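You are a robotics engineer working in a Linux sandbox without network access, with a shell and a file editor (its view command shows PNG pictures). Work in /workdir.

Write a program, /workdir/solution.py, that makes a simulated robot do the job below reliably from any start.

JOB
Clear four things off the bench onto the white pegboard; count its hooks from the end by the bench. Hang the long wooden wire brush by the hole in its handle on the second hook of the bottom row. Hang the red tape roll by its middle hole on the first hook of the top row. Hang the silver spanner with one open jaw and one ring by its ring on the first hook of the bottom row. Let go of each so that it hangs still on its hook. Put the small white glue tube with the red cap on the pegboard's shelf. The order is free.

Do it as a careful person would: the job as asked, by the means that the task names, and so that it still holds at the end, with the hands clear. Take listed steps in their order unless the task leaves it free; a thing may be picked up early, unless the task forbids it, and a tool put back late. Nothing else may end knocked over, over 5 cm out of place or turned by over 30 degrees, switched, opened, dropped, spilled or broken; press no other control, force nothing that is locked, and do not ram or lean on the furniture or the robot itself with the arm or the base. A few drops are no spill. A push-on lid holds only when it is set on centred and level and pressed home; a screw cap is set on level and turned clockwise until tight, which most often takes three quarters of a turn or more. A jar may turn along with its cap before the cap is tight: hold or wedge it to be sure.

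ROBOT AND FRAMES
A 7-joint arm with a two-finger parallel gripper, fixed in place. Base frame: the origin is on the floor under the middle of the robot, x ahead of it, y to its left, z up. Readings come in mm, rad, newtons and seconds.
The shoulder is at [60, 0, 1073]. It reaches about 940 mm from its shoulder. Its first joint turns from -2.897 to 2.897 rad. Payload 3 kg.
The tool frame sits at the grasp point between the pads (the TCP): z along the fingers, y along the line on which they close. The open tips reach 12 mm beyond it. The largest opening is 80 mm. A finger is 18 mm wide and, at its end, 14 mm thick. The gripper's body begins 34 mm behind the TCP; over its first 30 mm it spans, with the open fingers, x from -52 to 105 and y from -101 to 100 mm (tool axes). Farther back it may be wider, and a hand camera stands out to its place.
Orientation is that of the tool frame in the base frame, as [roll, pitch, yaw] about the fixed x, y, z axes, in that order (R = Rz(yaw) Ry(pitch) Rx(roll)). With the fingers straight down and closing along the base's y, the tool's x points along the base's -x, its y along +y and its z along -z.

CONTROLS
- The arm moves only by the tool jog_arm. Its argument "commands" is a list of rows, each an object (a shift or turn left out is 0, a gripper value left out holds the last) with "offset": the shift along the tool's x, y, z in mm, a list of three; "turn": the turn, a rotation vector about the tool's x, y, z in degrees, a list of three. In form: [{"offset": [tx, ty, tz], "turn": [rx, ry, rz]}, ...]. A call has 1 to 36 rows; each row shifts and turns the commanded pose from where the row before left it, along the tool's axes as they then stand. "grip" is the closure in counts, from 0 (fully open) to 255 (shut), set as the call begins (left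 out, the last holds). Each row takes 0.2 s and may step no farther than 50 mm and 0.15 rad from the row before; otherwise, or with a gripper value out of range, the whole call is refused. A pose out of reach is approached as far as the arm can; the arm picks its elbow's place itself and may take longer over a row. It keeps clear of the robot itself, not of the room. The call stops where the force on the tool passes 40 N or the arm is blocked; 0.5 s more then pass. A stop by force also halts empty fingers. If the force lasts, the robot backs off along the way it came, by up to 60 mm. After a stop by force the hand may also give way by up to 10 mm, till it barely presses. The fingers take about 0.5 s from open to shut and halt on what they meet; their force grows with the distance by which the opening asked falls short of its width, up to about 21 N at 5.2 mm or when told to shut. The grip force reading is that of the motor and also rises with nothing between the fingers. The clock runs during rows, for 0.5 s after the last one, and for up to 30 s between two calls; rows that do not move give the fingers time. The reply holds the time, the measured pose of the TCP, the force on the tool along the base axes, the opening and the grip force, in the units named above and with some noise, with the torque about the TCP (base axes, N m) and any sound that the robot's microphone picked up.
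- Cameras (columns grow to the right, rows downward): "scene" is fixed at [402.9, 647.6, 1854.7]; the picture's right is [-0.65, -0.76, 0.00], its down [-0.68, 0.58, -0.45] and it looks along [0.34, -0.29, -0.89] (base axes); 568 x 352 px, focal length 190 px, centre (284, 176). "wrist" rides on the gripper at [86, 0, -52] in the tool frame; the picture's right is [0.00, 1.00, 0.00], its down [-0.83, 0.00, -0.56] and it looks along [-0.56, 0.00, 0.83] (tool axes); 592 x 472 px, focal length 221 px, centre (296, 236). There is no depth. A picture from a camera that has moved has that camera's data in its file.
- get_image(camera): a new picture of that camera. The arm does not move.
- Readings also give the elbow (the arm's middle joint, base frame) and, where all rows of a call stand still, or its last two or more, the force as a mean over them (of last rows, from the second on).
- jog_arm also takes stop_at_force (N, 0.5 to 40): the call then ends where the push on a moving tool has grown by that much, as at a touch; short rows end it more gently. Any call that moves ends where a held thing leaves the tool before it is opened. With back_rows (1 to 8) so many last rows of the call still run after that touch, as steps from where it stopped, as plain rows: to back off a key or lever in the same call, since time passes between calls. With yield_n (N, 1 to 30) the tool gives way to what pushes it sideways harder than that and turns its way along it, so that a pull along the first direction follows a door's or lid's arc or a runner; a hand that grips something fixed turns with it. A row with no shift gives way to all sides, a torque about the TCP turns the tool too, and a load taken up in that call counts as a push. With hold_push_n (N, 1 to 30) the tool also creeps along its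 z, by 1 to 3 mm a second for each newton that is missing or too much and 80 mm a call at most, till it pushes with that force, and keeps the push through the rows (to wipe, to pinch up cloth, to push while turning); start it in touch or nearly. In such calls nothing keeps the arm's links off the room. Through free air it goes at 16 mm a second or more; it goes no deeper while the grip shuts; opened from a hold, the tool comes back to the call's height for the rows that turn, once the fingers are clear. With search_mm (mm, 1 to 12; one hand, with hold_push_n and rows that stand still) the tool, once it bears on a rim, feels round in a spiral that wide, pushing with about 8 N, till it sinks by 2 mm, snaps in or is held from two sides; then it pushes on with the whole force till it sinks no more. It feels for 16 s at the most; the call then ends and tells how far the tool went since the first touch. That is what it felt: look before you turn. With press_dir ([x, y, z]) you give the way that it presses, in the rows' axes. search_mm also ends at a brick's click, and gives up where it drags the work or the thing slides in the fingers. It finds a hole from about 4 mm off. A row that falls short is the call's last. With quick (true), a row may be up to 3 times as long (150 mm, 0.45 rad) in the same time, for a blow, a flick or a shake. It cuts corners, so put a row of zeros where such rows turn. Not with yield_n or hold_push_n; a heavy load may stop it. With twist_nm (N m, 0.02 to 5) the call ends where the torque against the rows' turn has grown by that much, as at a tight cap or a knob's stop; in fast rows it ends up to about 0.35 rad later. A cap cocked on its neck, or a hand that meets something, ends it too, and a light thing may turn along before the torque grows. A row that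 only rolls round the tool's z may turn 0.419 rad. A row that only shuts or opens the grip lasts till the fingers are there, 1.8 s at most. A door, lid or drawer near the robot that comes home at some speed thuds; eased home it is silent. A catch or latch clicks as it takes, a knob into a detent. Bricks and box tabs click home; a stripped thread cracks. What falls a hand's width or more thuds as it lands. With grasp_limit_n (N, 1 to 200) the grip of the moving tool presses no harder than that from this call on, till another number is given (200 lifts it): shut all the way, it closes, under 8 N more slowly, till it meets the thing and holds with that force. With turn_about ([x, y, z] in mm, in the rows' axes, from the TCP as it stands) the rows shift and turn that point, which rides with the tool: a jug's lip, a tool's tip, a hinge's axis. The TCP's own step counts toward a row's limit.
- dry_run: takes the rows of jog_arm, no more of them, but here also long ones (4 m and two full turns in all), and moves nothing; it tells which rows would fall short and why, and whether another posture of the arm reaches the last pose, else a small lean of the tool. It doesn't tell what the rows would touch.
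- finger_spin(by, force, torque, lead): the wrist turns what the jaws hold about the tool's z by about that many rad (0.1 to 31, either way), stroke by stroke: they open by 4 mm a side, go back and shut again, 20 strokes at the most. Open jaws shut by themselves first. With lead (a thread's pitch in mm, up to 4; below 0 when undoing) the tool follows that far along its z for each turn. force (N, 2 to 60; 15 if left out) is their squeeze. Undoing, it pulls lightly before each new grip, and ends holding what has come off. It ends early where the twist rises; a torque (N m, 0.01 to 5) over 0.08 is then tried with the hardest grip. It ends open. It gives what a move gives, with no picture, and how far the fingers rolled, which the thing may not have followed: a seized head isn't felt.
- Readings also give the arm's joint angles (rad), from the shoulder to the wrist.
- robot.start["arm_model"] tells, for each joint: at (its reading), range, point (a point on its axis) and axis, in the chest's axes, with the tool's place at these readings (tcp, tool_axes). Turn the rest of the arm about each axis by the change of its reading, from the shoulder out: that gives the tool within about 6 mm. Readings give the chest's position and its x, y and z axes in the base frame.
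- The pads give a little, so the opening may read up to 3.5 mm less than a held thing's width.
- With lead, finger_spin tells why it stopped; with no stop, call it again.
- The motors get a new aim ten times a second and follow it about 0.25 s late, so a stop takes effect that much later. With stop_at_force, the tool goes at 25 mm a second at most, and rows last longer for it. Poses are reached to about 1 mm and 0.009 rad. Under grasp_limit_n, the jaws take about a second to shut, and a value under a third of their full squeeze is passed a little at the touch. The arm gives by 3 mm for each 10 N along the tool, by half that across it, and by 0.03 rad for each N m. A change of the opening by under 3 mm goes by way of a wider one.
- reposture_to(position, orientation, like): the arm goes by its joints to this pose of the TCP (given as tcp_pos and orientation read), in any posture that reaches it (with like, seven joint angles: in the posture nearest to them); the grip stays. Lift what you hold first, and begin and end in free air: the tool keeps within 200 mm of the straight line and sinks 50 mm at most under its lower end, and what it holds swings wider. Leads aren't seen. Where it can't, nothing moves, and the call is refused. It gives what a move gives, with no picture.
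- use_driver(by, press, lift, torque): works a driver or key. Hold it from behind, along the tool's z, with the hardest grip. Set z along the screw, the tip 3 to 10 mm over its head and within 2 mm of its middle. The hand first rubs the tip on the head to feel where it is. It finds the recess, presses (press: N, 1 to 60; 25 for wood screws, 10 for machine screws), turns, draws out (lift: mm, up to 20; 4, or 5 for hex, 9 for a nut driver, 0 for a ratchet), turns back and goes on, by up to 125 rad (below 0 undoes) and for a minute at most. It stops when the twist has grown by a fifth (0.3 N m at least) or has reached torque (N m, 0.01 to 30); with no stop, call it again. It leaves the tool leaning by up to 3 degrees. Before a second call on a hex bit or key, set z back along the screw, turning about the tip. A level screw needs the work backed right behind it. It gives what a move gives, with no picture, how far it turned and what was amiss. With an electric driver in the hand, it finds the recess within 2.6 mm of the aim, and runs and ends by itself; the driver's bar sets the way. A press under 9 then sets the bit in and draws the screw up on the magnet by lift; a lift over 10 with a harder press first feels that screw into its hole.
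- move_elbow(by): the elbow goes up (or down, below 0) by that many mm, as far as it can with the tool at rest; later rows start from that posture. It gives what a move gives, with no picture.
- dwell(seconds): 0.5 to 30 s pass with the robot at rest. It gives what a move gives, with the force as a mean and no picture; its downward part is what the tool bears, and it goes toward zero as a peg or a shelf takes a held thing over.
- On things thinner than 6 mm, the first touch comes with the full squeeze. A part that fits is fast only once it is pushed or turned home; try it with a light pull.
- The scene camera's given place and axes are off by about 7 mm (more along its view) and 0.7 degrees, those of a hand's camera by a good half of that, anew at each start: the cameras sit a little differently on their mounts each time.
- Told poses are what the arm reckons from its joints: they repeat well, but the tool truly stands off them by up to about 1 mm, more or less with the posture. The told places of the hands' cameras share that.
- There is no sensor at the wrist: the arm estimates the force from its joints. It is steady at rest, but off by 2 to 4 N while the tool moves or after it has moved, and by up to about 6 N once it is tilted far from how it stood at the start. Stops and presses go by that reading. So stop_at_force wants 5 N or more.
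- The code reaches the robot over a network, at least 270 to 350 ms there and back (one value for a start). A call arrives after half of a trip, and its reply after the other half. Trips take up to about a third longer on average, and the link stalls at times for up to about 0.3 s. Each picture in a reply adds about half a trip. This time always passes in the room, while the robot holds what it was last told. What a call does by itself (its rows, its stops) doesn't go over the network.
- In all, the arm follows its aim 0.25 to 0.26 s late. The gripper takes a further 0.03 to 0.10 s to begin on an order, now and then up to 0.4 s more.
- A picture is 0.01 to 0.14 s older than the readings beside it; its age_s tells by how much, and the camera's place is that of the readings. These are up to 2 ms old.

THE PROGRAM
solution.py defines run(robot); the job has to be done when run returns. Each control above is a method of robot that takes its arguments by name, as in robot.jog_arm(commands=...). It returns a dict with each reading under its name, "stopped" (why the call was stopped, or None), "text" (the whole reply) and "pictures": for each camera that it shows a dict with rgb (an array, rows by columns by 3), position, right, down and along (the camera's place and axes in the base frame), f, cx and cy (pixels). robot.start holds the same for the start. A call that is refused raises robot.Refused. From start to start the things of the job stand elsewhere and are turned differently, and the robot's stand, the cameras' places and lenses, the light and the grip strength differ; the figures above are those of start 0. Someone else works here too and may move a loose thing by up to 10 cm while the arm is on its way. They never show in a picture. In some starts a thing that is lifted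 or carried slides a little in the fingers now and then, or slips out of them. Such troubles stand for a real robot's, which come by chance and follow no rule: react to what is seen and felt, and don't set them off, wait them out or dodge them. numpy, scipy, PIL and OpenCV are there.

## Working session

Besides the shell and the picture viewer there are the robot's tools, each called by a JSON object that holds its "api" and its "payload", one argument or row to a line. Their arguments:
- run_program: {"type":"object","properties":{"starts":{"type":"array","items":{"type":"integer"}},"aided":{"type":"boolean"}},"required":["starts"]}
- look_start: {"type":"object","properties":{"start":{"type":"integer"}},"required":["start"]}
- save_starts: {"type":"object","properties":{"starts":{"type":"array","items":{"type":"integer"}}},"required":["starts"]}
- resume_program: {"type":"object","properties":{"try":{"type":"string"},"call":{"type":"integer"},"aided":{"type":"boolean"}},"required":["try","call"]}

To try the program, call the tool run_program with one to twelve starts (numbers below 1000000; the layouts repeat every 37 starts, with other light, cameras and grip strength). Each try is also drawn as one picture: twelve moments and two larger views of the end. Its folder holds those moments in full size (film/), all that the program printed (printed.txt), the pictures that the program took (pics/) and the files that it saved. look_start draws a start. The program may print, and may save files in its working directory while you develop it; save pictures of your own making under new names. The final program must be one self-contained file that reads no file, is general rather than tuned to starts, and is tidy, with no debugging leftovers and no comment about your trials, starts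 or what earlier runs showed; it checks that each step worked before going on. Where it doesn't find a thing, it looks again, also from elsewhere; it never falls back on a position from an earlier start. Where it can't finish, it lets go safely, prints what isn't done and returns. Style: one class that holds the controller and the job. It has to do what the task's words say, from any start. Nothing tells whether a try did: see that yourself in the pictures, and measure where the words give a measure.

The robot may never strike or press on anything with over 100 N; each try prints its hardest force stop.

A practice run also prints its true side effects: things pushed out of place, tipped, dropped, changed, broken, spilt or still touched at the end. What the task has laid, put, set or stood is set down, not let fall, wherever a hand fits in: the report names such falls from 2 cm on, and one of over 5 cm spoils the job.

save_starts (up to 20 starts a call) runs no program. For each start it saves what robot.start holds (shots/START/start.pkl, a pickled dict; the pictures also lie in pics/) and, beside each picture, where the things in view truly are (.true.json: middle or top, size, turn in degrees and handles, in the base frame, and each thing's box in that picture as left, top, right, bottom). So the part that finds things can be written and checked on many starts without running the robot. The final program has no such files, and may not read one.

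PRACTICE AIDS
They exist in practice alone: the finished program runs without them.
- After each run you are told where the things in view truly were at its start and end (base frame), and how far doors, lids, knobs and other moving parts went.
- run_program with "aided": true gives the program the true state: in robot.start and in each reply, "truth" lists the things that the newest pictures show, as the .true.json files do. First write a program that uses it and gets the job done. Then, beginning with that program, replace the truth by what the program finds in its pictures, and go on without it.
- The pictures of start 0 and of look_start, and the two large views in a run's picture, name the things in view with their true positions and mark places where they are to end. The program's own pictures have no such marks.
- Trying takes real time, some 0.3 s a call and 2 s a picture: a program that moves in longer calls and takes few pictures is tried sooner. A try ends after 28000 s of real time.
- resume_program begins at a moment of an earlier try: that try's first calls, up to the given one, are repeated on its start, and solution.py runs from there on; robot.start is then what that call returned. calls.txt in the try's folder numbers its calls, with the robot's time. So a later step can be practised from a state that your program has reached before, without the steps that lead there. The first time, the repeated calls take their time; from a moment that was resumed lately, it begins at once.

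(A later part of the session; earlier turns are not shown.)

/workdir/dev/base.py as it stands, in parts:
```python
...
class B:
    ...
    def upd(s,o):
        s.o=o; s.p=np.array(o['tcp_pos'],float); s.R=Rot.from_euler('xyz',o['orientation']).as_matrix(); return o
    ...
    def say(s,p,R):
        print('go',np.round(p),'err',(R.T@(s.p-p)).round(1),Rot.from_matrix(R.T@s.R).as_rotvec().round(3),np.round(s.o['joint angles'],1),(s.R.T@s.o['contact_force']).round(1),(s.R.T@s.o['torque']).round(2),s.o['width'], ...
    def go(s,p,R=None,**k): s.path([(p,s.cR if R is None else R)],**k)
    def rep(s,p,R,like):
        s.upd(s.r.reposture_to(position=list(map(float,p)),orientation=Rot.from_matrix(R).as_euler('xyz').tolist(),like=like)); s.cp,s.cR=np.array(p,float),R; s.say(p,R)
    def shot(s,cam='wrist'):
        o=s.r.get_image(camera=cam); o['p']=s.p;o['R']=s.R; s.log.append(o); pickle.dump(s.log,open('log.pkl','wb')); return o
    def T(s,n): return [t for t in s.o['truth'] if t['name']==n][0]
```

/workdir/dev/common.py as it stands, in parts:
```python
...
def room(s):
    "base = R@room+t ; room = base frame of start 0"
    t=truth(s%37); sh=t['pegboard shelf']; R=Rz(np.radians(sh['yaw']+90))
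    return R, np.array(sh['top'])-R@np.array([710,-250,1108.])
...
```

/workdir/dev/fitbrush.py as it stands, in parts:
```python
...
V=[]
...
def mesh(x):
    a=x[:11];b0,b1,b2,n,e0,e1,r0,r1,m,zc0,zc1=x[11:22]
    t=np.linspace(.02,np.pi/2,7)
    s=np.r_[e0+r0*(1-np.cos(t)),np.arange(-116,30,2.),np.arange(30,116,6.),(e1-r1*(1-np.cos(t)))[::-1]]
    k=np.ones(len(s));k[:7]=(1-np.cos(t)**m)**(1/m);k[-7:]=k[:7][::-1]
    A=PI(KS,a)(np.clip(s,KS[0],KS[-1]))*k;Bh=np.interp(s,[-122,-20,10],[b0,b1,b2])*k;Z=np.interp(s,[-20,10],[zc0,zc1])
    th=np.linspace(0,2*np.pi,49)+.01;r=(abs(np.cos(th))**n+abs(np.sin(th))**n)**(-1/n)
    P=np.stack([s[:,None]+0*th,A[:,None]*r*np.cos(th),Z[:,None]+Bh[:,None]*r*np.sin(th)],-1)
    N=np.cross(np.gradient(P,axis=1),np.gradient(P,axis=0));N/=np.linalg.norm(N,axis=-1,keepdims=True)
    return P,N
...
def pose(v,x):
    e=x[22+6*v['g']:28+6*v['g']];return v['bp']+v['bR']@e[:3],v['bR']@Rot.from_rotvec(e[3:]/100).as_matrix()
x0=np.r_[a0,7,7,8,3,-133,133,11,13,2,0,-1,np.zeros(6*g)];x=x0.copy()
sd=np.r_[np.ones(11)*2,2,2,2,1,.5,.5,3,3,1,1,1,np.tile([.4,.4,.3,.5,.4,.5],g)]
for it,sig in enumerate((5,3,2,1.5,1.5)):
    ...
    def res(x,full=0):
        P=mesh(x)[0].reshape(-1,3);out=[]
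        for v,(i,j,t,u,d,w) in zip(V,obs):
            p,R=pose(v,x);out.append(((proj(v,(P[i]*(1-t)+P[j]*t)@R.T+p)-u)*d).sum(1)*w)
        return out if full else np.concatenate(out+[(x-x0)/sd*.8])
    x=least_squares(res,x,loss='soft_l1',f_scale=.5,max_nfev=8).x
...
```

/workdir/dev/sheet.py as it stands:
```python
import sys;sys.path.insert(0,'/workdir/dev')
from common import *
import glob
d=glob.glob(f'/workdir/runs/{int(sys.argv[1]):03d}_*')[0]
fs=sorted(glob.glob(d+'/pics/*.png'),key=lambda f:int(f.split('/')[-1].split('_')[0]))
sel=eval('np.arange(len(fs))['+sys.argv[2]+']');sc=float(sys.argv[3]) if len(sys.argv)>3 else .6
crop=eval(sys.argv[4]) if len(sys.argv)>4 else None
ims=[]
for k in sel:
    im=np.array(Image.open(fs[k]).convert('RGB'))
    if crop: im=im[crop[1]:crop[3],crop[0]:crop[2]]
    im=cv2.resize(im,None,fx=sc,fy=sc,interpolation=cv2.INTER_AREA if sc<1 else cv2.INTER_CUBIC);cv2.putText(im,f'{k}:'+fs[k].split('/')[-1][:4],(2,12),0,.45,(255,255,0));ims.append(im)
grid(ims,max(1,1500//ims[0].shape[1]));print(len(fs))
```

View /workdir/v/a.png

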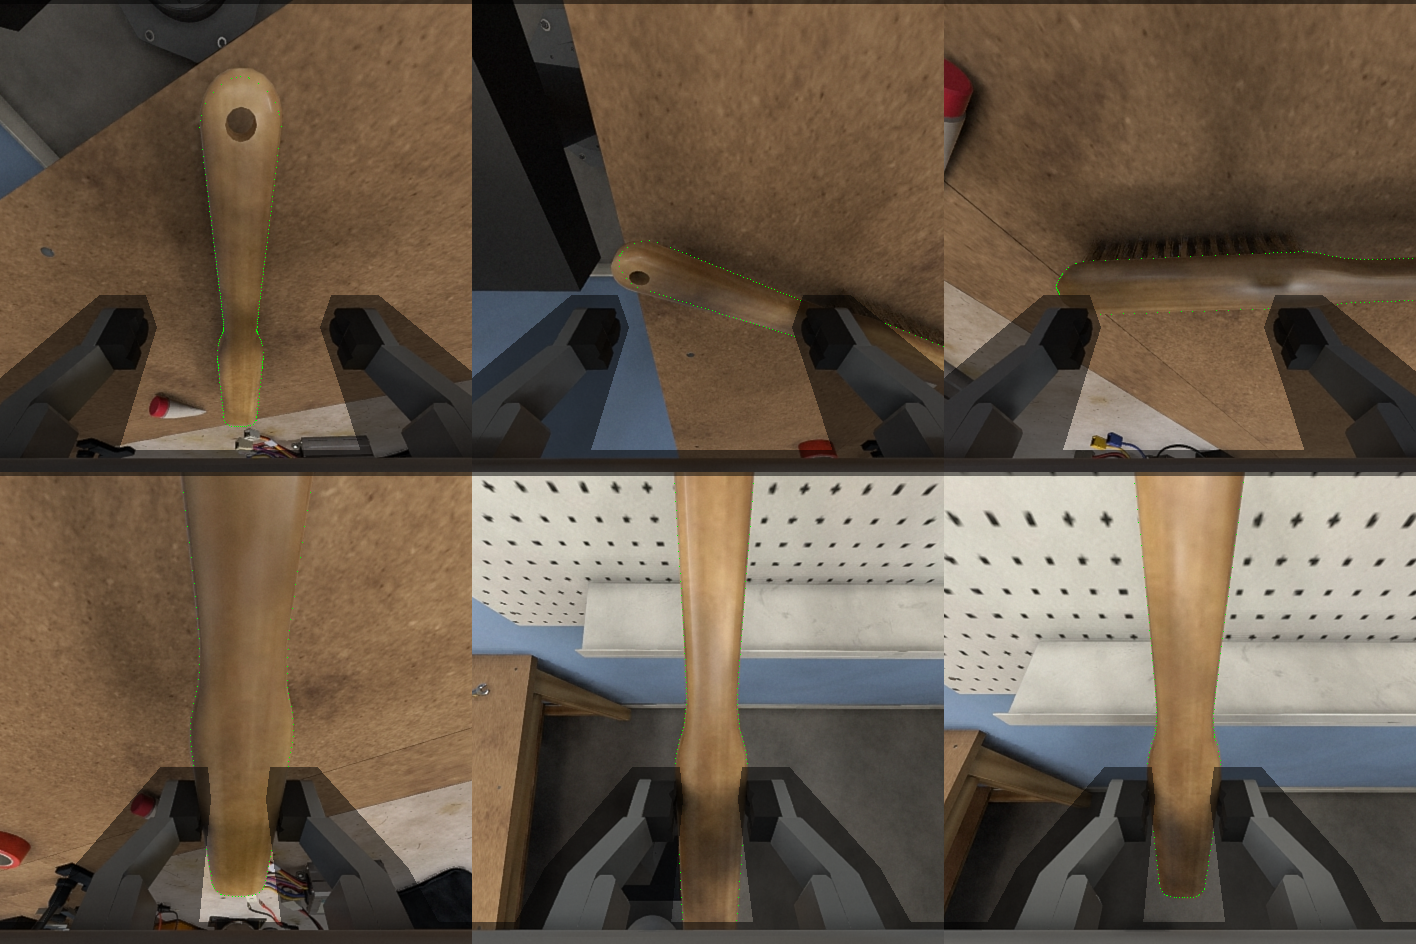

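```bash
cd /workdir; python3 - <<'E'
s=open('dev/fitbrush.py').read()
s=s.replace("m,zc0,zc1=x[11:22]","m,zc0,zc1,za,zb,zd,b3=x[11:26]").replace("Z=np.interp(s,[-20,10],[zc0,zc1])","Z=np.interp(s,[-135,-70,-20,10,135],[za,zb,zc0,zc1,zd])").replace("np.interp(s,[-122,-20,10],[b0,b1,b2])","np.interp(s,[-122,-70,-20,10],[b0,b3,b1,b2])")
s=s.replace("x[22+6*v['g']:28+6*v['g']]","x[26+6*v['g']:32+6*v['g']]").replace("2,0,-1,np.zeros","2,-2,-3,0,-1,-3,7,np.zeros").replace("3,3,1,1,1,np.tile","3,3,1,2,2,2,2,2,2,np.tile").replace("x[:22]","x[:26]").replace("x[22:]","x[26:]")
s=s.replace("[(x-x0)/sd*.8]","[(x-x0)/sd*.8,np.full(20,x[11]+x[22]*.83+x[23]*.17-7)]").replace("print(x[26:].reshape(-1,6));","print(x[26:].reshape(-1,6).mean(0));").replace("    print(x[:26])","print(x[:26])")
s+="\nsave([[cv2.resize(V[4]['im'][50:190,230:370],None,fx=4,fy=4,interpolation=cv2.INTER_CUBIC),cv2.resize(ims[5][225:315,180:320],None,fx=6,fy=6,interpolation=cv2.INTER_CUBIC)]]);print(R.T@(V[4]['c']-p))"
open('dev/fitbrush.py','w').write(s)
E
python3 dev/fitbrush.py
```

```text
[  12.13   11.58   10.63    9.73    9.4     9.79   11.     13.34   15.     15.21   15.06    7.16    7.86    8.53    3.19 -135.54  134.46   13.03   15.48    1.68   -2.9
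   -4.26    0.29   -1.67   -4.49    7.26]
[0.29 0.25 0.23 0.24 0.37 0.34 0.29 0.18 0.16 0.3  0.27 0.18 0.51 0.17 0.12 0.13 0.14 0.13 0.14]
[-0.07 -0.2   0.02  0.02  0.09  0.13]
hole [-123.65   -0.02    7.36]
[-131.93   -2.72   73.92]
```

```bash
cd /workdir; mkdir -p src; cat > src/10_geom.py <<'E'
"""Clears a wire brush, a tape roll, a spanner and a glue tube from the bench onto the pegboard.

Lengths are in mm, poses are 4 x 4 matrices. Once the pegboard is found, all poses are in the
room frame: x into the board from its face, y towards the bench from its last column of holes,
z up from the floor.
"""
from collections import namedtuple
from itertools import product

import cv2
import numpy as np
from scipy import ndimage
from scipy.interpolate import PchipInterpolator
from scipy.optimize import least_squares
from scipy.spatial import cKDTree
from scipy.spatial.transform import Rotation

X, Y, Z = np.eye(3)


# ---------------------------------------------------------------- geometry

def norm(v):
    return np.linalg.norm(v, axis=-1)


def unit(v):
    return v / np.maximum(norm(v), 1e-9)[..., None]


def frame(axes=np.eye(3), origin=(0, 0, 0)):
    pose = np.eye(4)
    pose[:3, :3], pose[:3, 3] = axes, origin
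    return pose


def shift(x=0, y=0, z=0):
    return frame(origin=(x, y, z))


def turn(axis, degrees):
    return frame(Rotation.from_rotvec(axis * np.radians(degrees)).as_matrix())


def twist(v):
    """The pose made of a shift and a rotation vector."""
    return frame(cv2.Rodrigues(np.array(v[3:], float))[0], v[:3])


def inverse(pose):
    return frame(pose[:3, :3].T, -pose[:3, 3] @ pose[:3, :3])


def between(a, b):
    """The shift and rotation vector, in the axes of a, that lead from a to b."""
    step = inverse(a) @ b
    return np.r_[step[:3, 3], Rotation.from_matrix(step[:3, :3]).as_rotvec()]


def carry(pose, points):
    return np.asarray(points) @ pose[:3, :3].T + pose[:3, 3]


def heading(v):
    return np.degrees(np.arctan2(v[1], v[0]))


def subdivide(start, poses, step, angle):
    """The poses along straight legs through the given ones, at most step mm and angle rad apart."""
    path = []
    for goal in poses:
        leg = between(start, goal)
        count = max(1, int(np.ceil(max(norm(leg[:3]) / step, norm(leg[3:]) / angle))))
        path += [start @ twist(leg * (i + 1) / count) for i in range(count)]
        start = goal
    return path


def segment_distance(points, a, b):
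    a, b = np.asarray(a, float), np.asarray(b, float)
    t = np.clip((points - a) @ (b - a) / max((b - a) @ (b - a), 1e-9), 0, 1)
    return norm(points - a - t[..., None] * (b - a))


def box_distance(points, low, high):
    outside = np.maximum(np.subtract(low, points), np.subtract(points, high))
    return norm(np.maximum(outside, 0)) + np.minimum(outside.max(-1), 0)


def beads(a, b, radius, count):
    """A row of spheres, each given as x, y, z and radius."""
    return np.c_[np.linspace(a, b, count), np.full(count, float(radius))]


FINGERS_DOWN = turn(X, 180)
E
cat > dev/kin.py <<'E'
exec(open('/workdir/src/10_geom.py').read())
import sys;sys.path.insert(0,'/workdir/dev')
from common import *
np.set_printoptions(suppress=True,precision=2,linewidth=190)
d=start(0);M=d['arm_model'];ch=np.array([0,0,1073.])
PT=np.array(M['point'])+ch;AX=unit(np.array(M['axis']));AT=np.array(M['at']);LIM=np.array(M['range'])
T0=frame(Rotation.from_matrix(np.array(M['tool_axes']).T).as_matrix(),M['tcp']+ch)
def fk(q):
    T=np.eye(4);out=[]
    for k in range(7):
        S=np.tile(np.eye(4),(len(q),1,1));S[:,:3,:3]=Rotation.from_rotvec(np.outer(q[:,k]-AT[k],AX[k])).as_matrix();S[:,:3,3]=PT[k]-S[:,:3,:3]@PT[k]
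        T=T@S;out.append(T)
    return np.stack(out,1)
def ik(q,T,n):
    for _ in range(n):
        L=fk(q);E=L[:,6]@T0
        e=np.c_[(T[:3,3]-E[:,:3,3])/1000,Rotation.from_matrix(T[:3,:3]@E[:,:3,:3].transpose(0,2,1)).as_rotvec()]
        a=np.einsum('nkij,kj->nki',L[...,:3,:3],AX);p=np.einsum('nkij,kj->nki',L[...,:3,:3],PT)+L[...,:3,3]
        J=np.concatenate([np.cross(a,E[:,None,:3,3]-p)/1000,a],-1)
        dq=(J@np.linalg.solve(J.transpose(0,2,1)@J+1e-4*np.eye(6),e[...,None]))[...,0]
        q=np.clip(q+dq/np.maximum(1,abs(dq).max(1,keepdims=True)/.4),*LIM.T)
    return q,norm(e)
def best(path):
    q=np.random.default_rng(0).uniform(LIM[:,0],LIM[:,1],(150,7));q[:,3]=2;q,e=ik(q,path[0],30);q=q[e<1e-3];m=np.ones(len(q));q0=q
    if not len(q): return -9,None,None
    for T in path:
        q,e=ik(q,T,4);m=np.minimum(m,np.minimum(q-LIM[:,0],LIM[:,1]-q).min(1)-(e>2e-3))
    k=m.argmax();return m[k],q0[k],q[k]
def facing(th): return turn(Y,th-90)@FINGERS_DOWN
if __name__=='__main__':
    def onz(s,px,z):
        p=start(s)['pictures']['scene'];r=np.c_[p['right'],p['down'],p['along']]@[(px[0]-284)/p['f'],(px[1]-176)/p['f'],1];return p['position']+r*(z-p['position'][2])/r[2]
    print(onz(0,(432,302),745),onz(3,(397,656-352),745),onz(9,(333,1261-1056),745),[onz(9,(380,1100-1056),z) for z in (1450,1550,1650)])
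    S=[0,3,24,21,10,7,8,26];print(S)
    for ps,al,end in((0,0,19),(0,15,19),(0,40,19),(45,0,10),(-45,0,10),(90,0,10),(-90,0,10),(90,40,10),(-90,40,10)):
        o=[]
        for s in S:
            R,t=room(s);W=frame(R,t)
            path=[W@shift(682,-136,1306)@facing(th)@turn(Z,ps)@shift(-150,0,4)@turn(Y,al) for th in np.linspace(60,end,10)]
            r=best(path);o.append(r[0])
        print(ps,al,np.array(o),r[1],r[2])
E
time python3 dev/kin.py
```

```text
[-166.49  179.07  745.  ] [-151.82  170.53  745.  ] [-134.09  187.56  745.  ] [array([-496.  , -169.29, 1450.  ]), array([-132.56,  161.85, 1550.  ]), array([ 230.88,  493.  , 1650.  ])]
[0, 3, 24, 21, 10, 7, 8, 26]
0 0 [0.64 0.63 0.72 0.46 0.26 0.19 0.2  0.07] [-2.51  1.42  2.63  2.65 -0.73  1.37 -2.76] [-2.58  1.43  2.05  2.92 -1.93  0.47 -2.22]
0 15 [0.19 0.16 0.12 0.15 0.18 0.13 0.14 0.  ] [ 0.46 -1.55 -0.53  2.82 -0.79  1.07 -2.81] [ 0.61 -1.55 -1.24  2.91 -2.52  0.41 -1.86]
0 40 [ 0.04  0.02  0.15 -1.    0.   -1.    0.01 -1.  ] [-0.06 -1.07 -0.4   2.62 -2.86 -0.42 -0.67] [ 0.62 -1.73 -1.64  2.95 -2.86  0.44 -1.7 ]
45 0 [0.39 0.38 0.4  0.45 0.34 0.31 0.4  0.16] [-2.23  1.21  2.7   2.56 -0.75  1.33 -1.68] [-2.35  1.2   2.35  2.85 -2.24  0.58 -0.76]
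-45 0 [0.69 0.64 0.62 0.54 0.46 0.37 0.3  0.31] [-1.18 -0.87  0.34  2.44  0.7   1.26  1.32] [-0.85 -0.74  0.27  2.73  1.99  0.74  0.34]
90 0 [0.72 0.73 0.73 0.82 0.61 0.58 0.67 0.42] [-0.93 -1.    0.65  2.24  0.76  1.28 -2.01] [-0.68 -1.14  0.79  2.61  1.83  0.34 -2.73]
-90 0 [1.   1.   0.82 0.91 0.73 0.64 0.56 0.57] [-0.8  -0.48  0.15  2.11  0.43  1.11  0.81] [-0.32 -0.65 -0.19  2.46  1.57  0.44 -0.21]
90 40 [1.   1.   1.   0.95 0.68 0.7  0.89 0.52] [ 0.83 -0.52 -0.23  2.14 -0.95  1.61 -0.73] [ 0.71 -0.7  -0.11  2.52 -1.57  1.32  0.11]
-90 40 [ 0.84 -9.   -9.    1.    0.96  0.83  0.66  0.85] [-1.76 -0.24  0.79  1.78  0.95  1.88  0.5 ] [-1.66 -0.38  0.58  2.19  1.57  1.82 -0.22]
real	0m7.698s
user	0m6.635s
sys	0m0.140s
```

```bash
cd /workdir; cat > src/20_pictures.py <<'E'


# ---------------------------------------------------------------- pictures

Picture = namedtuple("Picture", "rgb pose f centre free")   # free: pixels that the hand doesn't hide


def project(picture, points):
    local = carry(inverse(picture.pose), points)
    return local[..., :2] / np.maximum(local[..., 2:], 1) * picture.f + picture.centre


def rays(picture, pixels):
    flat = (pixels - picture.centre) / picture.f
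    return np.concatenate([flat, np.ones_like(flat[..., :1])], -1) @ picture.pose[:3, :3].T


def sample(image, pixels, method=cv2.INTER_LINEAR):
    """The image's values at a two-dimensional array of pixels; zero outside of it."""
    return cv2.remap(image, np.clip(pixels, -9, 9999).astype(np.float32), None, method)


def in_view(picture, pixels):
    return sample(picture.free, pixels, cv2.INTER_NEAREST) > 0


def blur(image, sigma):
    return cv2.GaussianBlur(image.astype(np.float32), (0, 0), sigma)


def edge_normals(picture, points, tangents):
    pixels = project(picture, points)
    return pixels, unit(project(picture, points + 0.1 * tangents) - pixels)[..., ::-1] * (1, -1)


def nearest_edges(picture, pixels, normals, reach):
    """For each pixel, how far along its normal the likeliest edge lies, and that edge's contrast."""
    offsets = np.arange(-2.5 * reach - 1, 2.5 * reach + 1.01, 0.25)
    line = pixels[:, None] + normals[:, None] * offsets[:, None]
    along = normals[:, None, ::-1] * (1, -1)
    profile = sum(sample(picture.rgb, line + k * along, cv2.INTER_CUBIC) for k in (-1.5, 0, 1.5)) / 3
    slope, offsets = norm(profile[:, 4:] - profile[:, :-4]), offsets[3:-3]
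    before, here, after = slope[:, :-2], slope[:, 1:-1], slope[:, 2:]
    peaks = here * (here >= before) * (here > after)
    best = np.arange(len(pixels)), (np.sqrt(peaks) * np.exp(-0.5 * (offsets / reach) ** 2)).argmax(1)
    fine = 0.125 * (after - before)[best] / np.maximum((2 * here - before - after)[best], 1e-3)
    return offsets[best[1]] + np.clip(fine, -0.2, 0.2), peaks[best]


def fit_outline(picture, outline, pose, spread, reaches=(5, 3, 2, 1.5, 1.5), prior=None):
    """Moves a shape till its outline lies on the picture's edges.

    spread tells how far each of the pose's six freedoms may be from the prior pose. Gives the pose
    and the share of the outline that lies on an edge.
    """
    prior = pose if prior is None else prior
    share = 0
    for reach in reaches:
        points, tangents = outline(carry(inverse(pose), picture.pose[:3, 3]))
        pixels, normals = edge_normals(picture, carry(pose, points), tangents @ pose[:3, :3].T)
        seen = in_view(picture, pixels[None])[0]
        if seen.sum() < 12:
            return pose, 0
        points, pixels, normals = points[seen], pixels[seen], normals[seen]
        offset, contrast = nearest_edges(picture, pixels, normals, reach)
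        trust = np.minimum(contrast / 10, 1)
        moves = [project(picture, carry(pose @ twist(v), points)) - pixels for v in np.eye(6) * 1e-4]
        jacobian = (np.array(moves) * normals).sum(-1).T / 1e-4
        stiffness, strain, step = np.diag(1 / np.square(spread)), between(prior, pose), np.zeros(6)
        for scale in np.geomspace(reach, 0.4 * reach, 5):
            weighted = jacobian.T * trust / (1 + ((offset - jacobian @ step) / scale) ** 2) ** 2
            step = np.linalg.solve(weighted @ jacobian + stiffness, weighted @ offset - stiffness @ strain)
        pose = pose @ twist(step)
        share = np.mean(trust * np.exp(-0.5 * ((offset - jacobian @ step) / 0.8) ** 2))
    return pose, share


def best_fit(picture, outline, guesses, spread, prior=None):
    """Fits a shape from each of several guesses and keeps the best fit."""
    fits = [fit_outline(picture, outline, guess, spread, (12, 8, 5, 3, 2, 1.5, 1.5), prior) for guess in guesses]
    return max(fits, key=lambda fit: fit[1])
E
cat > src/30_shapes.py <<'E'


# ---------------------------------------------------------------- shapes
# A shape is a function that gives the points and tangents of its outline as seen from an eye.
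# A thing's frame has its origin on the bench under its middle, z up and x towards its hole or cap.

def loft(x, half_width, half_height, middle, power=2.0):
    """A smooth body along x with superelliptic cross-sections."""
    angle = np.linspace(0, 2 * np.pi, 41) + 0.01
    radius = (abs(np.cos(angle)) ** power + abs(np.sin(angle)) ** power) ** (-1 / power)
    mesh = np.stack([np.outer(x, np.ones(41)), np.outer(half_width, radius * np.cos(angle)),
                     middle[:, None] + np.outer(half_height, radius * np.sin(angle))], -1)
    normals = unit(np.cross(np.gradient(mesh, axis=1), np.gradient(mesh, axis=0))).reshape(-1, 3)
    index, mesh = np.arange(len(normals)).reshape(len(x), -1), mesh.reshape(-1, 3)
    a = np.r_[index[:, :-1].ravel(), index[:-1, ::3].ravel()]
    b = np.r_[index[:, 1:].ravel(), index[1:, ::3].ravel()]

    def outline(eye):
        facing = ((eye - mesh) * normals).sum(1)
        crossing = facing[a] * facing[b] < 0
        i, j = a[crossing], b[crossing]
        t = (facing[i] / (facing[i] - facing[j]))[:, None]
        points = mesh[i] * (1 - t) + mesh[j] * t
        return points, unit(np.cross(normals[i] * (1 - t) + normals[j] * t, eye - points))
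    return outline


def wall(corners, top, foot=None):
    """An upright wall along a line of corners, with the material on its left."""
    corners = np.asarray(corners, float)
    run = np.r_[0, np.cumsum(norm(np.diff(corners, axis=0)))]
    line = np.c_[[np.interp(np.arange(0.5, run[-1], 1.5), run, c) for c in corners.T]].T
    line = np.c_[line, np.zeros(len(line))]
    tangents = unit(np.gradient(line, axis=0))

    def outline(eye):
        if foot is None:
            return line + top * Z, tangents
        shown = (unit(eye - line) * np.cross(tangents, Z)).sum(1) > 0.15
        return np.r_[line + top * Z, line[shown] + foot * Z], np.r_[tangents, tangents[shown]]
    return outline


def arc(x, y, radius, start=0, end=360):
    angle = np.radians(np.linspace(start, end, 40))
    return np.c_[x + radius * np.cos(angle), y + radius * np.sin(angle)]


def joined(*shapes):
    return lambda eye: tuple(np.concatenate(part) for part in zip(*(shape(eye) for shape in shapes)))


def brush_wood():
    end = np.cos(np.linspace(0.3, np.pi / 2, 7))
    x = np.r_[-119 - 15.5 * end, np.arange(-114, -30, 4), np.arange(-30, 121, 2), 122.5 + 13 * end[::-1]]
    taper = (1 - end ** 1.68) ** (1 / 1.68)
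    taper = np.r_[taper, np.ones(len(x) - 14), taper[::-1]]
    width = PchipInterpolator([-115, -60, -12, -2, 6, 14, 22, 40, 70, 100, 122],
                              [15.05, 15.2, 15, 13.35, 11, 9.8, 9.4, 9.73, 10.63, 11.6, 12.1])
    return loft(x, width(np.clip(x, -115, 122)) * taper,
                np.interp(x, [-10, 20, 70, 122], [8.5, 7.9, 7.3, 7.2]) * taper,
                np.interp(x, [-135, -10, 20, 70, 135], [28.5, 28.7, 30.1, 31.3, 33.3]), 3.2)
E
cat > dev/t4.py <<'E'
for f in ('10_geom','20_pictures','30_shapes'): exec(open(f'/workdir/src/{f}.py').read())
import sys,time;sys.path.insert(0,'/workdir/dev')
from common import *
from base import CAMR
CAM=frame(Rotation.from_matrix(CAMR).as_matrix()@Rotation.from_rotvec([.0044,.0021,-.0009]).as_matrix(),[81.83,-1.59,-47.26])
def pic(o,w):
    p=Picture(blur(o['pictures']['wrist']['rgb'],.7),CAM,221,np.array([295.5,235.5]),None);m=np.ones((472,592),'u1')
    for sg in(1,-1):
        P=np.array([(x*sx,sg*(w/2+y),z) for sx in(1,-1) for x,y,z in((11,-2,14),(11,17,14),(13,-2,-40),(13,30,-40),(13,30,-22))])
        cv2.fillConvexPoly(m,cv2.convexHull(project(p,P).astype('i4')),0)
    m[450:]=0;m[:4]=0;return p._replace(free=m)
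W=brush_wood()
if __name__=='__main__':
  nom=inverse(shift(-30,0,31.5)@FINGERS_DOWN@turn(Y,15))
  for o in pickle.load(open('runs/008_start0/log.pkl','rb'))[1:18]:
    t=o['truth'][0];T=shift(*t['centre'])@turn(Z,t['yaw']+180)@turn(Y,-t['tilt'])@shift(z=-20);T=inverse(frame(o['R'],o['p']))@T
    t0=time.time();P,q=best_fit(pic(o,30),W,[shift(x,0,z)@turn(Y,a)@nom for x in(-10,0,10) for z in (0,10) for a in(-10,0,10)],[10,1,10,.03,.3,.03],nom)
    print(carry(P,[123.6,0,33]).round(1),(carry(P,[123.6,0,33])-carry(T,[123.6,0,33])).round(1),round(q,2),round(time.time()-t0,2))
E
python3 dev/t4.py
```

```text
[148.8   1.6  35.9] [ 0.7  1.3 -2.9] 0.92 0.5
[147.6   1.6  37.6] [-0.3  0.7 -1. ] 0.86 0.49
[141.2   0.3  50. ] [ 1.1  0.1 -0.9] 0.95 0.54
[142.9  -0.3  42.9] [ 0.7 -0.3 -0.7] 0.96 0.55
[144.3  -0.4  36.4] [ 0.5 -0.7 -0. ] 0.95 0.55
[145.2  -0.5  30.8] [ 0.2  0.6 -0.1] 0.94 0.55
[146.1  -0.2  25.1] [ 1.1 -1.8 -0.8] 0.92 0.56
[146.5   0.2  19.3] [ 0.9 -1.7  1.4] 0.93 0.55
[146.8   0.4  17.4] [ 1.  -0.2 -0. ] 0.92 0.54
[146.2   0.4  16.2] [ 0.3 -0.3  0.3] 0.91 0.53
[145.8   0.2  15.8] [ 0.3 -1.2 -0.2] 0.97 0.52
[145.8   0.2  15.7] [ 0.1 -1.2 -0.6] 0.93 0.53
[145.9   0.2  15.8] [-0.1 -1.   0.3] 0.95 0.54
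[146.    0.1  12.7] [-0.4 -0.6 -1.3] 0.94 0.54
[145.9   0.1  11.6] [-0.2  0.3  0.2] 0.94 0.53
[145.8   0.1   9.5] [-0.2 -0.7  0.4] 0.94 0.52
[145.9   0.1   6.7] [ 0.   0.4 -0.2] 0.93 0.52
```

```bash
cd /workdir; cat > dev/exp.py <<'E'
CAMT=frame(Rotation.from_matrix(CAMR).as_matrix()@Rotation.from_rotvec([.0044,.0021,-.0009]).as_matrix(),[81.83,-1.59,-47.26])
def pic(o,w):
    p=Picture(blur(o['pictures']['wrist']['rgb'],.7),CAMT,221,np.array([295.5,235.5]),None);m=np.ones((472,592),'u1')
    for sg in(1,-1):
        P=np.array([(x*sx,sg*(w/2+y),z) for sx in(1,-1) for x,y,z in((11,-2,14),(11,17,14),(13,-2,-40),(13,30,-40),(13,30,-22))])
        cv2.fillConvexPoly(m,cv2.convexHull(project(p,P).astype('i4')),0)
    m[450:]=0;m[:4]=0;return p._replace(free=m)
W=brush_wood()
TIP=np.array([676.2,-136.1,1320]);D1=np.array([np.cos(1.157),0,-np.sin(1.157)]);D2=np.array([np.cos(.07),0,-np.sin(.07)])
def P(s): return TIP+D1*min(s,19.3)+D2*max(s-19.3,0)
def hole(s,lo,h=7.):
    d=P(s+h)-P(s-h);return (P(s-h)+2*P(s)+P(s+h))/4,np.clip(np.degrees(np.arctan2(-d[2],d[0])),lo,62)
EYE=shift(123.6,0,33)@FINGERS_DOWN
def run(robot):
    b=B(robot);S=30;AL=15
    def go(T,**k): b.go(T[:3,3],T[:3,:3],say=False,**k)
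    b.go([450,0,1300],say=False)
    def G():
        t=b.T('wire brush');return shift(*t['centre'])@turn(Z,t['yaw']+180)@shift(z=-20)
    grasp=shift(-S,0,26)@FINGERS_DOWN@turn(Y,AL)
    T=shift(z=200)@G()@grasp;b.rep(T[:3,3],T[:3,:3],[1.6,-.3,0,2.5,0,1,0])
    for i in range(2): go(shift(z=50)@G()@grasp,grip=90);b.upd({**b.o,**b.shot()})
    go(G()@grasp,step=15);go(G()@grasp,grip=255);go(shift(z=50)@G()@grasp,step=10);go(shift(z=300)@G()@grasp)
    held=nom=inverse(grasp)
    for ps,lo,like in((0,25,[.3,-.7,-.5,2.4,-.2,.6,-3.3]),(-45,15,[-1.18,-.87,.34,2.44,.7,1.26,1.32]),(-90,8,[-.8,-.48,.15,2.11,.43,1.11,.81])):
        def pose(s):
            c,th=hole(s,lo);return shift(*c)@turn(Y,th-90)@FINGERS_DOWN@turn(Z,ps)@inverse(held@EYE)
        T=shift(-60)@pose(-30);b.rep(T[:3,3],T[:3,:3],like);go(pose(-25),step=20)
        held,q=best_fit(pic(b.shot(),30),W,[shift(x,0,z)@turn(Y,a)@nom for x in(-10,0,10) for z in (0,10) for a in(-10,0,10)],[10,1,10,.03,.3,.03],nom)
        for s in (-11,-3,5,12,15,17,19,21,23,26,30,24,21,19,17,14,5,-5,-25):
            T=pose(s);go(T,step=4,ang=.04);o=b.shot();new,q=fit_outline(pic(o,30),W,held,[10,1,10,.03,.3,.03],(12,8,5,3,2,1.5,1.5),nom)
            E=frame(b.R,b.p)@new@EYE;c,th=hole(s,lo)
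            print(s,'slip',between(held@EYE,new@EYE)[:3].round(1),'hole err',((E[:3,3]-c)@turn(Y,th-90)[:3,:3]*[1,1,-1]).round(1),round(th),round(np.degrees(np.arcsin(-E[2,2]))),'arm',(b.p-T[:3,3]).round(1),'F',b.o['contact_force'],round(q,2));held=new
        go(shift(-60)@pose(-30))
E
cat dev/base.py src/10_geom.py src/20_pictures.py src/30_shapes.py dev/exp.py > solution.py
```

```text
(no output)
```

{"api": "run_program", "payload": {
  "starts": [0],
  "aided": true
}}

```text
start 0: the program ran to its end; ended at 169 s after 136 calls; force stops 0; side effects: none; picture: runs/009_start0/film.png
truly, at the start (base frame, mm): wire brush middle [77.0, 452.0, 840.0], turned 63.0 degrees; bottom second pegboard hook top [709.0, -136.0, 1303.0], turned -90.0 degrees; insulating tape roll middle [438.0, 548.0, 829.0], turned -101.0 degrees; top left pegboard hook top [703.0, 118.0, 1507.0], turned -90.0 degrees; spanner middle [662.0, 496.0, 824.0], turned -72.0 degrees; bottom left pegboard hook top [726.0, 118.0, 1302.0], turned -90.0 degrees; glue tube middle [220.0, 580.0, 826.0], turned -80.0 degrees; pegboard shelf top [710.0, -250.0, 1108.0], turned -90.0 degrees
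truly, at the end (base frame, mm): wire brush middle [675.0, -233.0, 1128.0], turned -80.0 degrees; bottom second pegboard hook top [709.0, -136.0, 1303.0], turned -90.0 degrees; insulating tape roll middle [438.0, 548.0, 829.0], turned -101.0 degrees; top left pegboard hook top [703.0, 118.0, 1507.0], turned -90.0 degrees; spanner middle [662.0, 496.0, 824.0], turned -72.0 degrees; bottom left pegboard hook top [726.0, 118.0, 1302.0], turned -90.0 degrees; glue tube middle [220.0, 580.0, 826.0], turned -80.0 degrees; pegboard shelf top [710.0, -250.0, 1108.0], turned -90.0 degrees
20.4
-11 slip [  2.3  -0.5 -10. ] hole err [ -0.5   2.5 -12. ] 62 61 arm [-1.   0.3  0.8] F [-3.7, 0.4, -0.6] 0.64
-3 slip [ -1.5  -0.5 -13. ] hole err [  1.   -0.8 -16.3] 62 62 arm [-2.3  0.9  1.4] F [-9.0, 1.2, 3.6] 0.63
5 slip [-3.   1.6 -9.7] hole err [  4.2  -3.2 -16.1] 62 61 arm [-2.9  0.1  4.2] F [-7.6, -0.6, 5.7] 0.61
12 slip [-5.3  0.3 -6.2] hole err [  3.4  -6.2 -18. ] 62 60 arm [-4.9 -0.7 10. ] F [-10.6, -0.1, 14.1] 0.5
15 slip [-5.4 -1.  -3. ] hole err [ 0.3 -5.9 -5. ] 56 56 arm [-1.6 -0.4 -0.4] F [-6.0, 0.4, -1.3] 0.34
17 slip [-4.6 -0.3 -2.7] hole err [ 0.2 -4.1 -3.4] 46 46 arm [-0.6  0.6 -0.5] F [-4.3, 0.5, 0.3] 0.34
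19 slip [ 4.2 -1.4 -5.2] hole err [ 0.6  4.7 -7.3] 37 37 arm [-0.8  0.6  0.7] F [-0.6, -2.2, 2.6] 0.38
21 slip [12.8  1.  -2. ] hole err [ 2.7 14.3 -4.2] 27 26 arm [-1.   1.6  0.4] F [-5.5, 4.2, 3.5] 0.36
23 slip [ 6.   1.9 -2.3] hole err [ 2.1  6.2 -2.3] 17 18 arm [-0.4  0.3 -2.6] F [-5.5, 1.1, -3.8] 0.56
26 slip [-11.7   0.3   7.5] hole err [ -0.7 -10.8   7.6] 8 6 arm [-0.1  0.9 -3. ] F [-2.7, 2.7, -8.3] 0.61
30 slip [-16.9   0.7   6. ] hole err [  0.7 -16.3   5.5] 8 7 arm [-0.9  0.6 -2.2] F [-4.8, -0.9, -8.3] 0.66
24 slip [-0.1  0.9  0.5] hole err [ 3.5  0.3 -0.6] 13 13 arm [-1.   0.5 -0.4] F [-3.2, -1.1, -0.7] 0.69
21 slip [-8.9  0.9 -7.5] hole err [ 2.6 -8.8 -9.5] 27 27 arm [-1.5  0.2  1.1] F [-3.4, -0.3, 5.9] 0.5
19 slip [28.9  1.8 -3. ] hole err [ 3.3 28.5 -3.9] 37 36 arm [-0.6 -0.3  0.8] F [0.6, -1.9, 5.2] 0.43
17 slip [3.8 1.9 2.1] hole err [1.9 3.9 3.6] 46 47 arm [-0.1  0.1 -2.6] F [-0.7, 2.6, -5.7] 0.45
14 slip [ 4.8 -0.1  0.1] hole err [-1.9  4.6  0. ] 60 60 arm [-1.4 -0.1 -0.4] F [-0.5, 0.0, -0.4] 0.35
5 slip [11.1  2.6  5.7] hole err [ 2.6 12.   6.4] 62 63 arm [ 0.1  1.  -4.4] F [-0.7, 1.3, -9.3] 0.19
-5 slip [-5.3 -6.8 -6.1] hole err [-8.1 -4.4 -4.7] 62 64 arm [-0.2  1.3 -7.1] F [-2.6, 4.9, -13.3] 0.29
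STOP time_s: 166.9
tcp_pos: [675.0, -299.1, 1333.7]
orientation: [2.655, 0.15, 1.616]
contact_force: [-0.5, 0.0, 0.9]
torque: [-0.13, 0.13, -0.01]
width: 0.0
grasp_force: 14.9
joint angles: [-0.593, 0.15, 0.124, 1.375, 0.112, 1.124, 0.99]
elbow: [171.9, -63.1, 1372.9]
joints allow a turn about the tool's z of: [1.047, -4.712]
chest position: [-0.1, -0.1, 1072.9]
chest axes: [[1.0, 0.0, 0.0], [0.0, 1.0, 0.0], [0.0, 0.0, 1.0]]
stopped in row 6: the held thing left the tool; the commanded pose is now the measured one
-25 slip [-1.   0.1  4.5] hole err [-2.3 -1.6  5.3] 62 64 arm [ 1.  -0.5 -2.3] F [-0.5, 0.0, 0.9] 0.49
```

```bash
cd /workdir; sed -n 2,30p runs/009_start0/printed.txt|cut -c1-130; python3 dev/sheet.py 9 '[4,5,7,11,15,19,23,24]' .6
```

```text
go [ 472. -136. 1269.] err [ 0.3 -0.2  0.3] [-0.002 -0.001 -0.   ] [ 0.3 -0.9 -0.5  2.5 -0.4  0.7 -3.2] [-0.3  0.1 -1. ] [ 0.03 -0
-11 slip [-0.  0.  0.] hole err [ 0.2 -1.  -0.3] 62 62 arm [ 0.1 -0.2  0.5] F [-1.6, -0.4, -0.2] 0.95
-3 slip [ 0. -0. -0.] hole err [ 0.7 -0.5 -0.1] 62 62 arm [0.4 0.2 0.7] F [-2.3, -1.8, 0.5] 0.94
5 slip [-0.1  0.   0.1] hole err [-0.5 -0.5  0. ] 62 62 arm [-0.5  0.3 -0.1] F [-1.8, -0.6, 1.5] 0.95
12 slip [0. 0. 0.] hole err [ 0.3 -0.6  0.2] 62 62 arm [0.2 0.2 0.1] F [-2.0, -0.4, 0.6] 0.95
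15 slip [-0.2  0.  -0.2] hole err [-0.  -0.1 -0.5] 56 56 arm [-0.3  0.3  0.8] F [-1.4, -1.5, 0.8] 0.95
17 slip [-0.2 -0.2 -0.6] hole err [ 0.4  0.4 -0.7] 46 46 arm [ 0.4 -0.   0.4] F [-2.1, 0.0, 0.2] 0.96
19 slip [-0.1  0.1  0.7] hole err [ 0.9 -0.2  0.1] 37 37 arm [ 0.1 -0.4  1.2] F [-0.2, -0.9, 1.3] 0.97
21 slip [-0.  0.  1.] hole err [0.6 0.  0.4] 27 30 arm [-6.9 -0.5  4. ] F [-5.7, -1.3, -2.8] 0.96
23 slip [-0.1 -0.  -1.5] hole err [ 0.4 -0.3 -1.2] 25 29 arm [-11.2  -1.8   5.5] F [-8.0, -0.7, -7.6] 0.97
26 slip [-0.3 -0.1 -3.6] hole err [ 0.  -0.2 -3.6] 25 28 arm [-11.2  -1.7   5.2] F [-7.8, 0.2, -7.5] 0.98
30 slip [-0.8  0.1 -8. ] hole err [-1.4 -0.6 -6.9] 25 27 arm [-11.6  -1.5   3.9] F [-7.5, 0.8, -9.9] 0.97
24 slip [-0.1 -0.  -2.4] hole err [ 0.2 -0.7 -1.4] 25 29 arm [-10.3  -1.5   4.9] F [-4.3, -0.2, -7.6] 0.96
21 slip [-0.1  0.1 -1.1] hole err [ 0.5 -0.4  0.1] 27 31 arm [-10.5  -1.1   5.8] F [-4.6, 0.4, -7.4] 0.97
19 slip [-0.2 -0.  -1.9] hole err [ 0.8 -0.7 -0.3] 37 41 arm [-9.  -2.2  7.7] F [-6.0, 0.3, -6.8] 0.94
17 slip [ 0.4  0.2 -1. ] hole err [ 1.2 -0.7 -0.2] 46 51 arm [-8.4 -2.2  9.8] F [-5.5, -0.2, -5.6] 0.95
14 slip [ 0.1 -0.1 -0.2] hole err [ 2.8 -0.2  0. ] 60 65 arm [-4.4 -2.4 12.6] F [-4.8, -0.3, -2.4] 0.88
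5 slip [ 0.1 -0.1  0.3] hole err [ 2.6 -0.1 -0.1] 62 67 arm [-4.3 -2.3 13.5] F [-5.6, 0.3, -4.2] 0.9
-5 slip [-0.  -0.2  4.1] hole err [ 2.4 -0.7  5.1] 62 69 arm [-3.8 -3.4 13.1] F [-8.8, 0.3, -6.0] 0.91
-25 slip [-1.4 -0.2 20.9] hole err [ 1.5 -0.4 21.9] 62 75 arm [-1.9 -3.1 14.2] F [-9.4, 0.2, -4.4] 0.94
go [ 512. -244. 1291.] err [ 0.5 -0.3 -0.2] [-0.002 -0.     0.001] [-1.2 -0.4  0.4  2.1  0.9  1.2  1.3] [-0.9 -1.4 -0.9] [-0.26  0
-11 slip [0.  0.  0.1] hole err [0.3 0.1 0.4] 62 62 arm [0.  0.2 0.4] F [-1.3, -1.5, 0.6] 0.95
-3 slip [-0.1  0.  -0.1] hole err [ 0.6 -0.2  0.5] 62 62 arm [ 0.4 -0.1  0.5] F [-1.9, -0.8, 0.9] 0.93
5 slip [ 0.1 -0.   0. ] hole err [0.6 0.1 0.4] 62 62 arm [0.3 0.1 0.5] F [-1.7, -1.9, 1.6] 0.94
12 slip [0. 0. 0.] hole err [0.4 0.  0.1] 62 62 arm [-0.1  0.1  0.7] F [-1.7, -1.2, 0.7] 0.93
15 slip [ 0.2  0.1 -0.2] hole err [-0.1  0.1  0.5] 56 56 arm [ 0.1 -0.  -0.6] F [-1.4, 0.0, 0.6] 0.97
17 slip [ 0.  -0.  -0.2] hole err [ 0.3 -0.5 -0.2] 46 46 arm [ 0.  -0.3  0. ] F [-2.5, -1.6, 1.6] 0.96
19 slip [-0.   0.2 -0.1] hole err [ 0.9 -0.1 -0. ] 37 37 arm [0.2 0.3 0.5] F [-2.3, -0.1, 0.5] 0.94
21 slip [0.  0.1 0.6] hole err [ 0.6 -0.2  1.2] 27 27 arm [ 0.4 -0.2  0.3] F [-1.5, -1.7, 0.4] 0.97
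64
```

View /workdir/v/a.png

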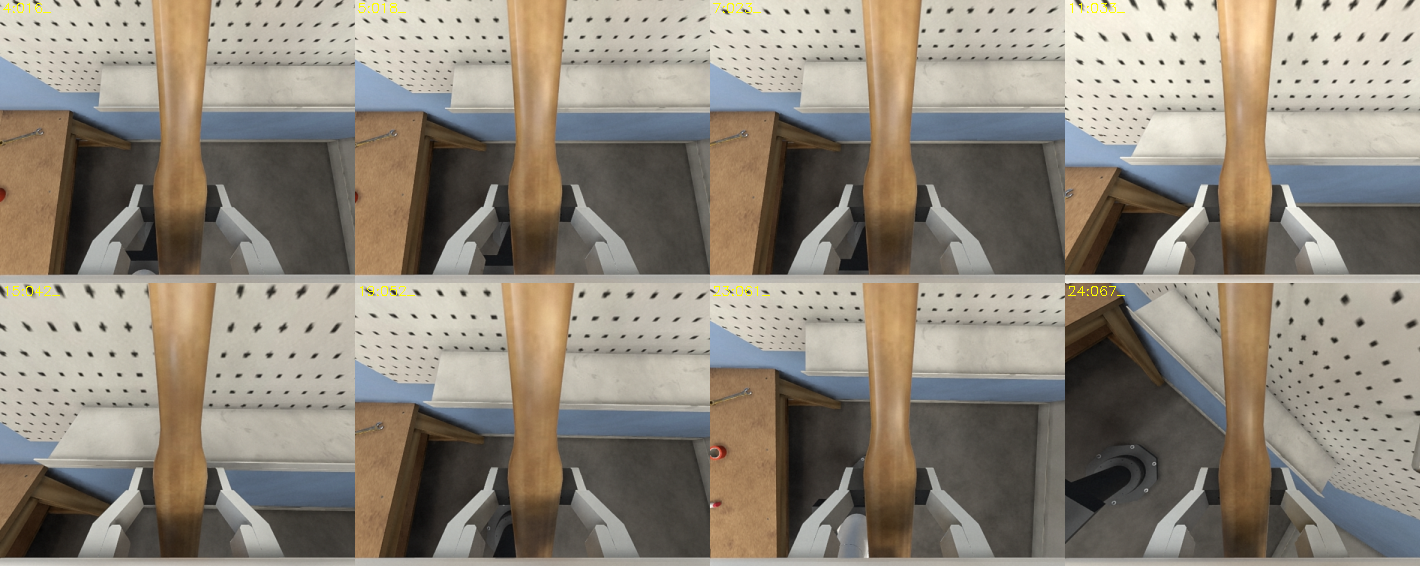

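```bash
cd /workdir; sed -n 31,43p runs/009_start0/printed.txt|cut -c1-130; python3 dev/sheet.py 9 '[32,34,38,42,43,44,45,46]' .6
```

```text
23 slip [0.1 0.5 4. ] hole err [ 0.9 -0.5  4.7] 17 19 arm [-0.5 -0.4  0.8] F [-5.2, 0.7, 1.2] 0.96
26 slip [-0.3  0.6 18.1] hole err [ 3.6 -0.3 15. ] 15 20 arm [-2.2  1.1  3.4] F [-9.2, 2.2, 6.6] 0.96
30 slip [-0.6  0.5 18.5] hole err [ 3.3 -0.2 16. ] 15 21 arm [-4.2  1.   4.4] F [-16.8, 6.1, 9.0] 0.96
24 slip [-0.   0.2  5.8] hole err [ 1.1 -1.3  6.8] 15 19 arm [-6.7 -1.8  3.7] F [-21.2, 3.9, 10.5] 0.96
21 slip [-0.1 -0.1 -2.9] hole err [0.6 0.2 3.2] 27 27 arm [ 2.   0.7 -1.1] F [5.4, -1.4, -1.4] 0.94
19 slip [ 0.1  0.  -1.8] hole err [1.3 0.1 1.9] 37 37 arm [1.2 0.3 0.1] F [2.1, -1.9, -2.8] 0.94
17 slip [-0.2 -0.   0. ] hole err [ 0.6 -1.   0.2] 46 46 arm [ 0.2 -0.2  0. ] F [0.8, -0.6, 0.2] 0.93
14 slip [ 0.1 -0.2  0.2] hole err [-0.5  0.5  0.1] 60 60 arm [-0.7  0.3  0.3] F [-0.4, -1.2, -1.0] 0.96
5 slip [ 0.1 -0.1 -0.1] hole err [ 0.2  0.2 -0.4] 62 62 arm [ 0.2 -0.   0.2] F [-0.8, -1.0, 0.2] 0.96
-5 slip [ 0.  -0.  -0.1] hole err [-0.4  0.2 -1. ] 62 62 arm [-0.4  0.1  0.4] F [-0.3, -1.0, 0.6] 0.95
-25 slip [-0.  -0.   0.1] hole err [ 0.1  0.7 -0.1] 62 62 arm [0.4 0.5 0.2] F [-1.3, -1.3, 0.2] 0.95
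go [ 607. -287. 1341.] err [-0.3  0.3  0.1] [-0.001 -0.001  0.002] [-0.9  0.3  0.2  1.2  0.7  1.7  0.8] [-0.3 -1.  -1.3] [-0.03 -0
-11 slip [  2.3  -0.5 -10. ] hole err [ -0.5   2.5 -12. ] 62 61 arm [-1.   0.3  0.8] F [-3.7, 0.4, -0.6] 0.64
64
```

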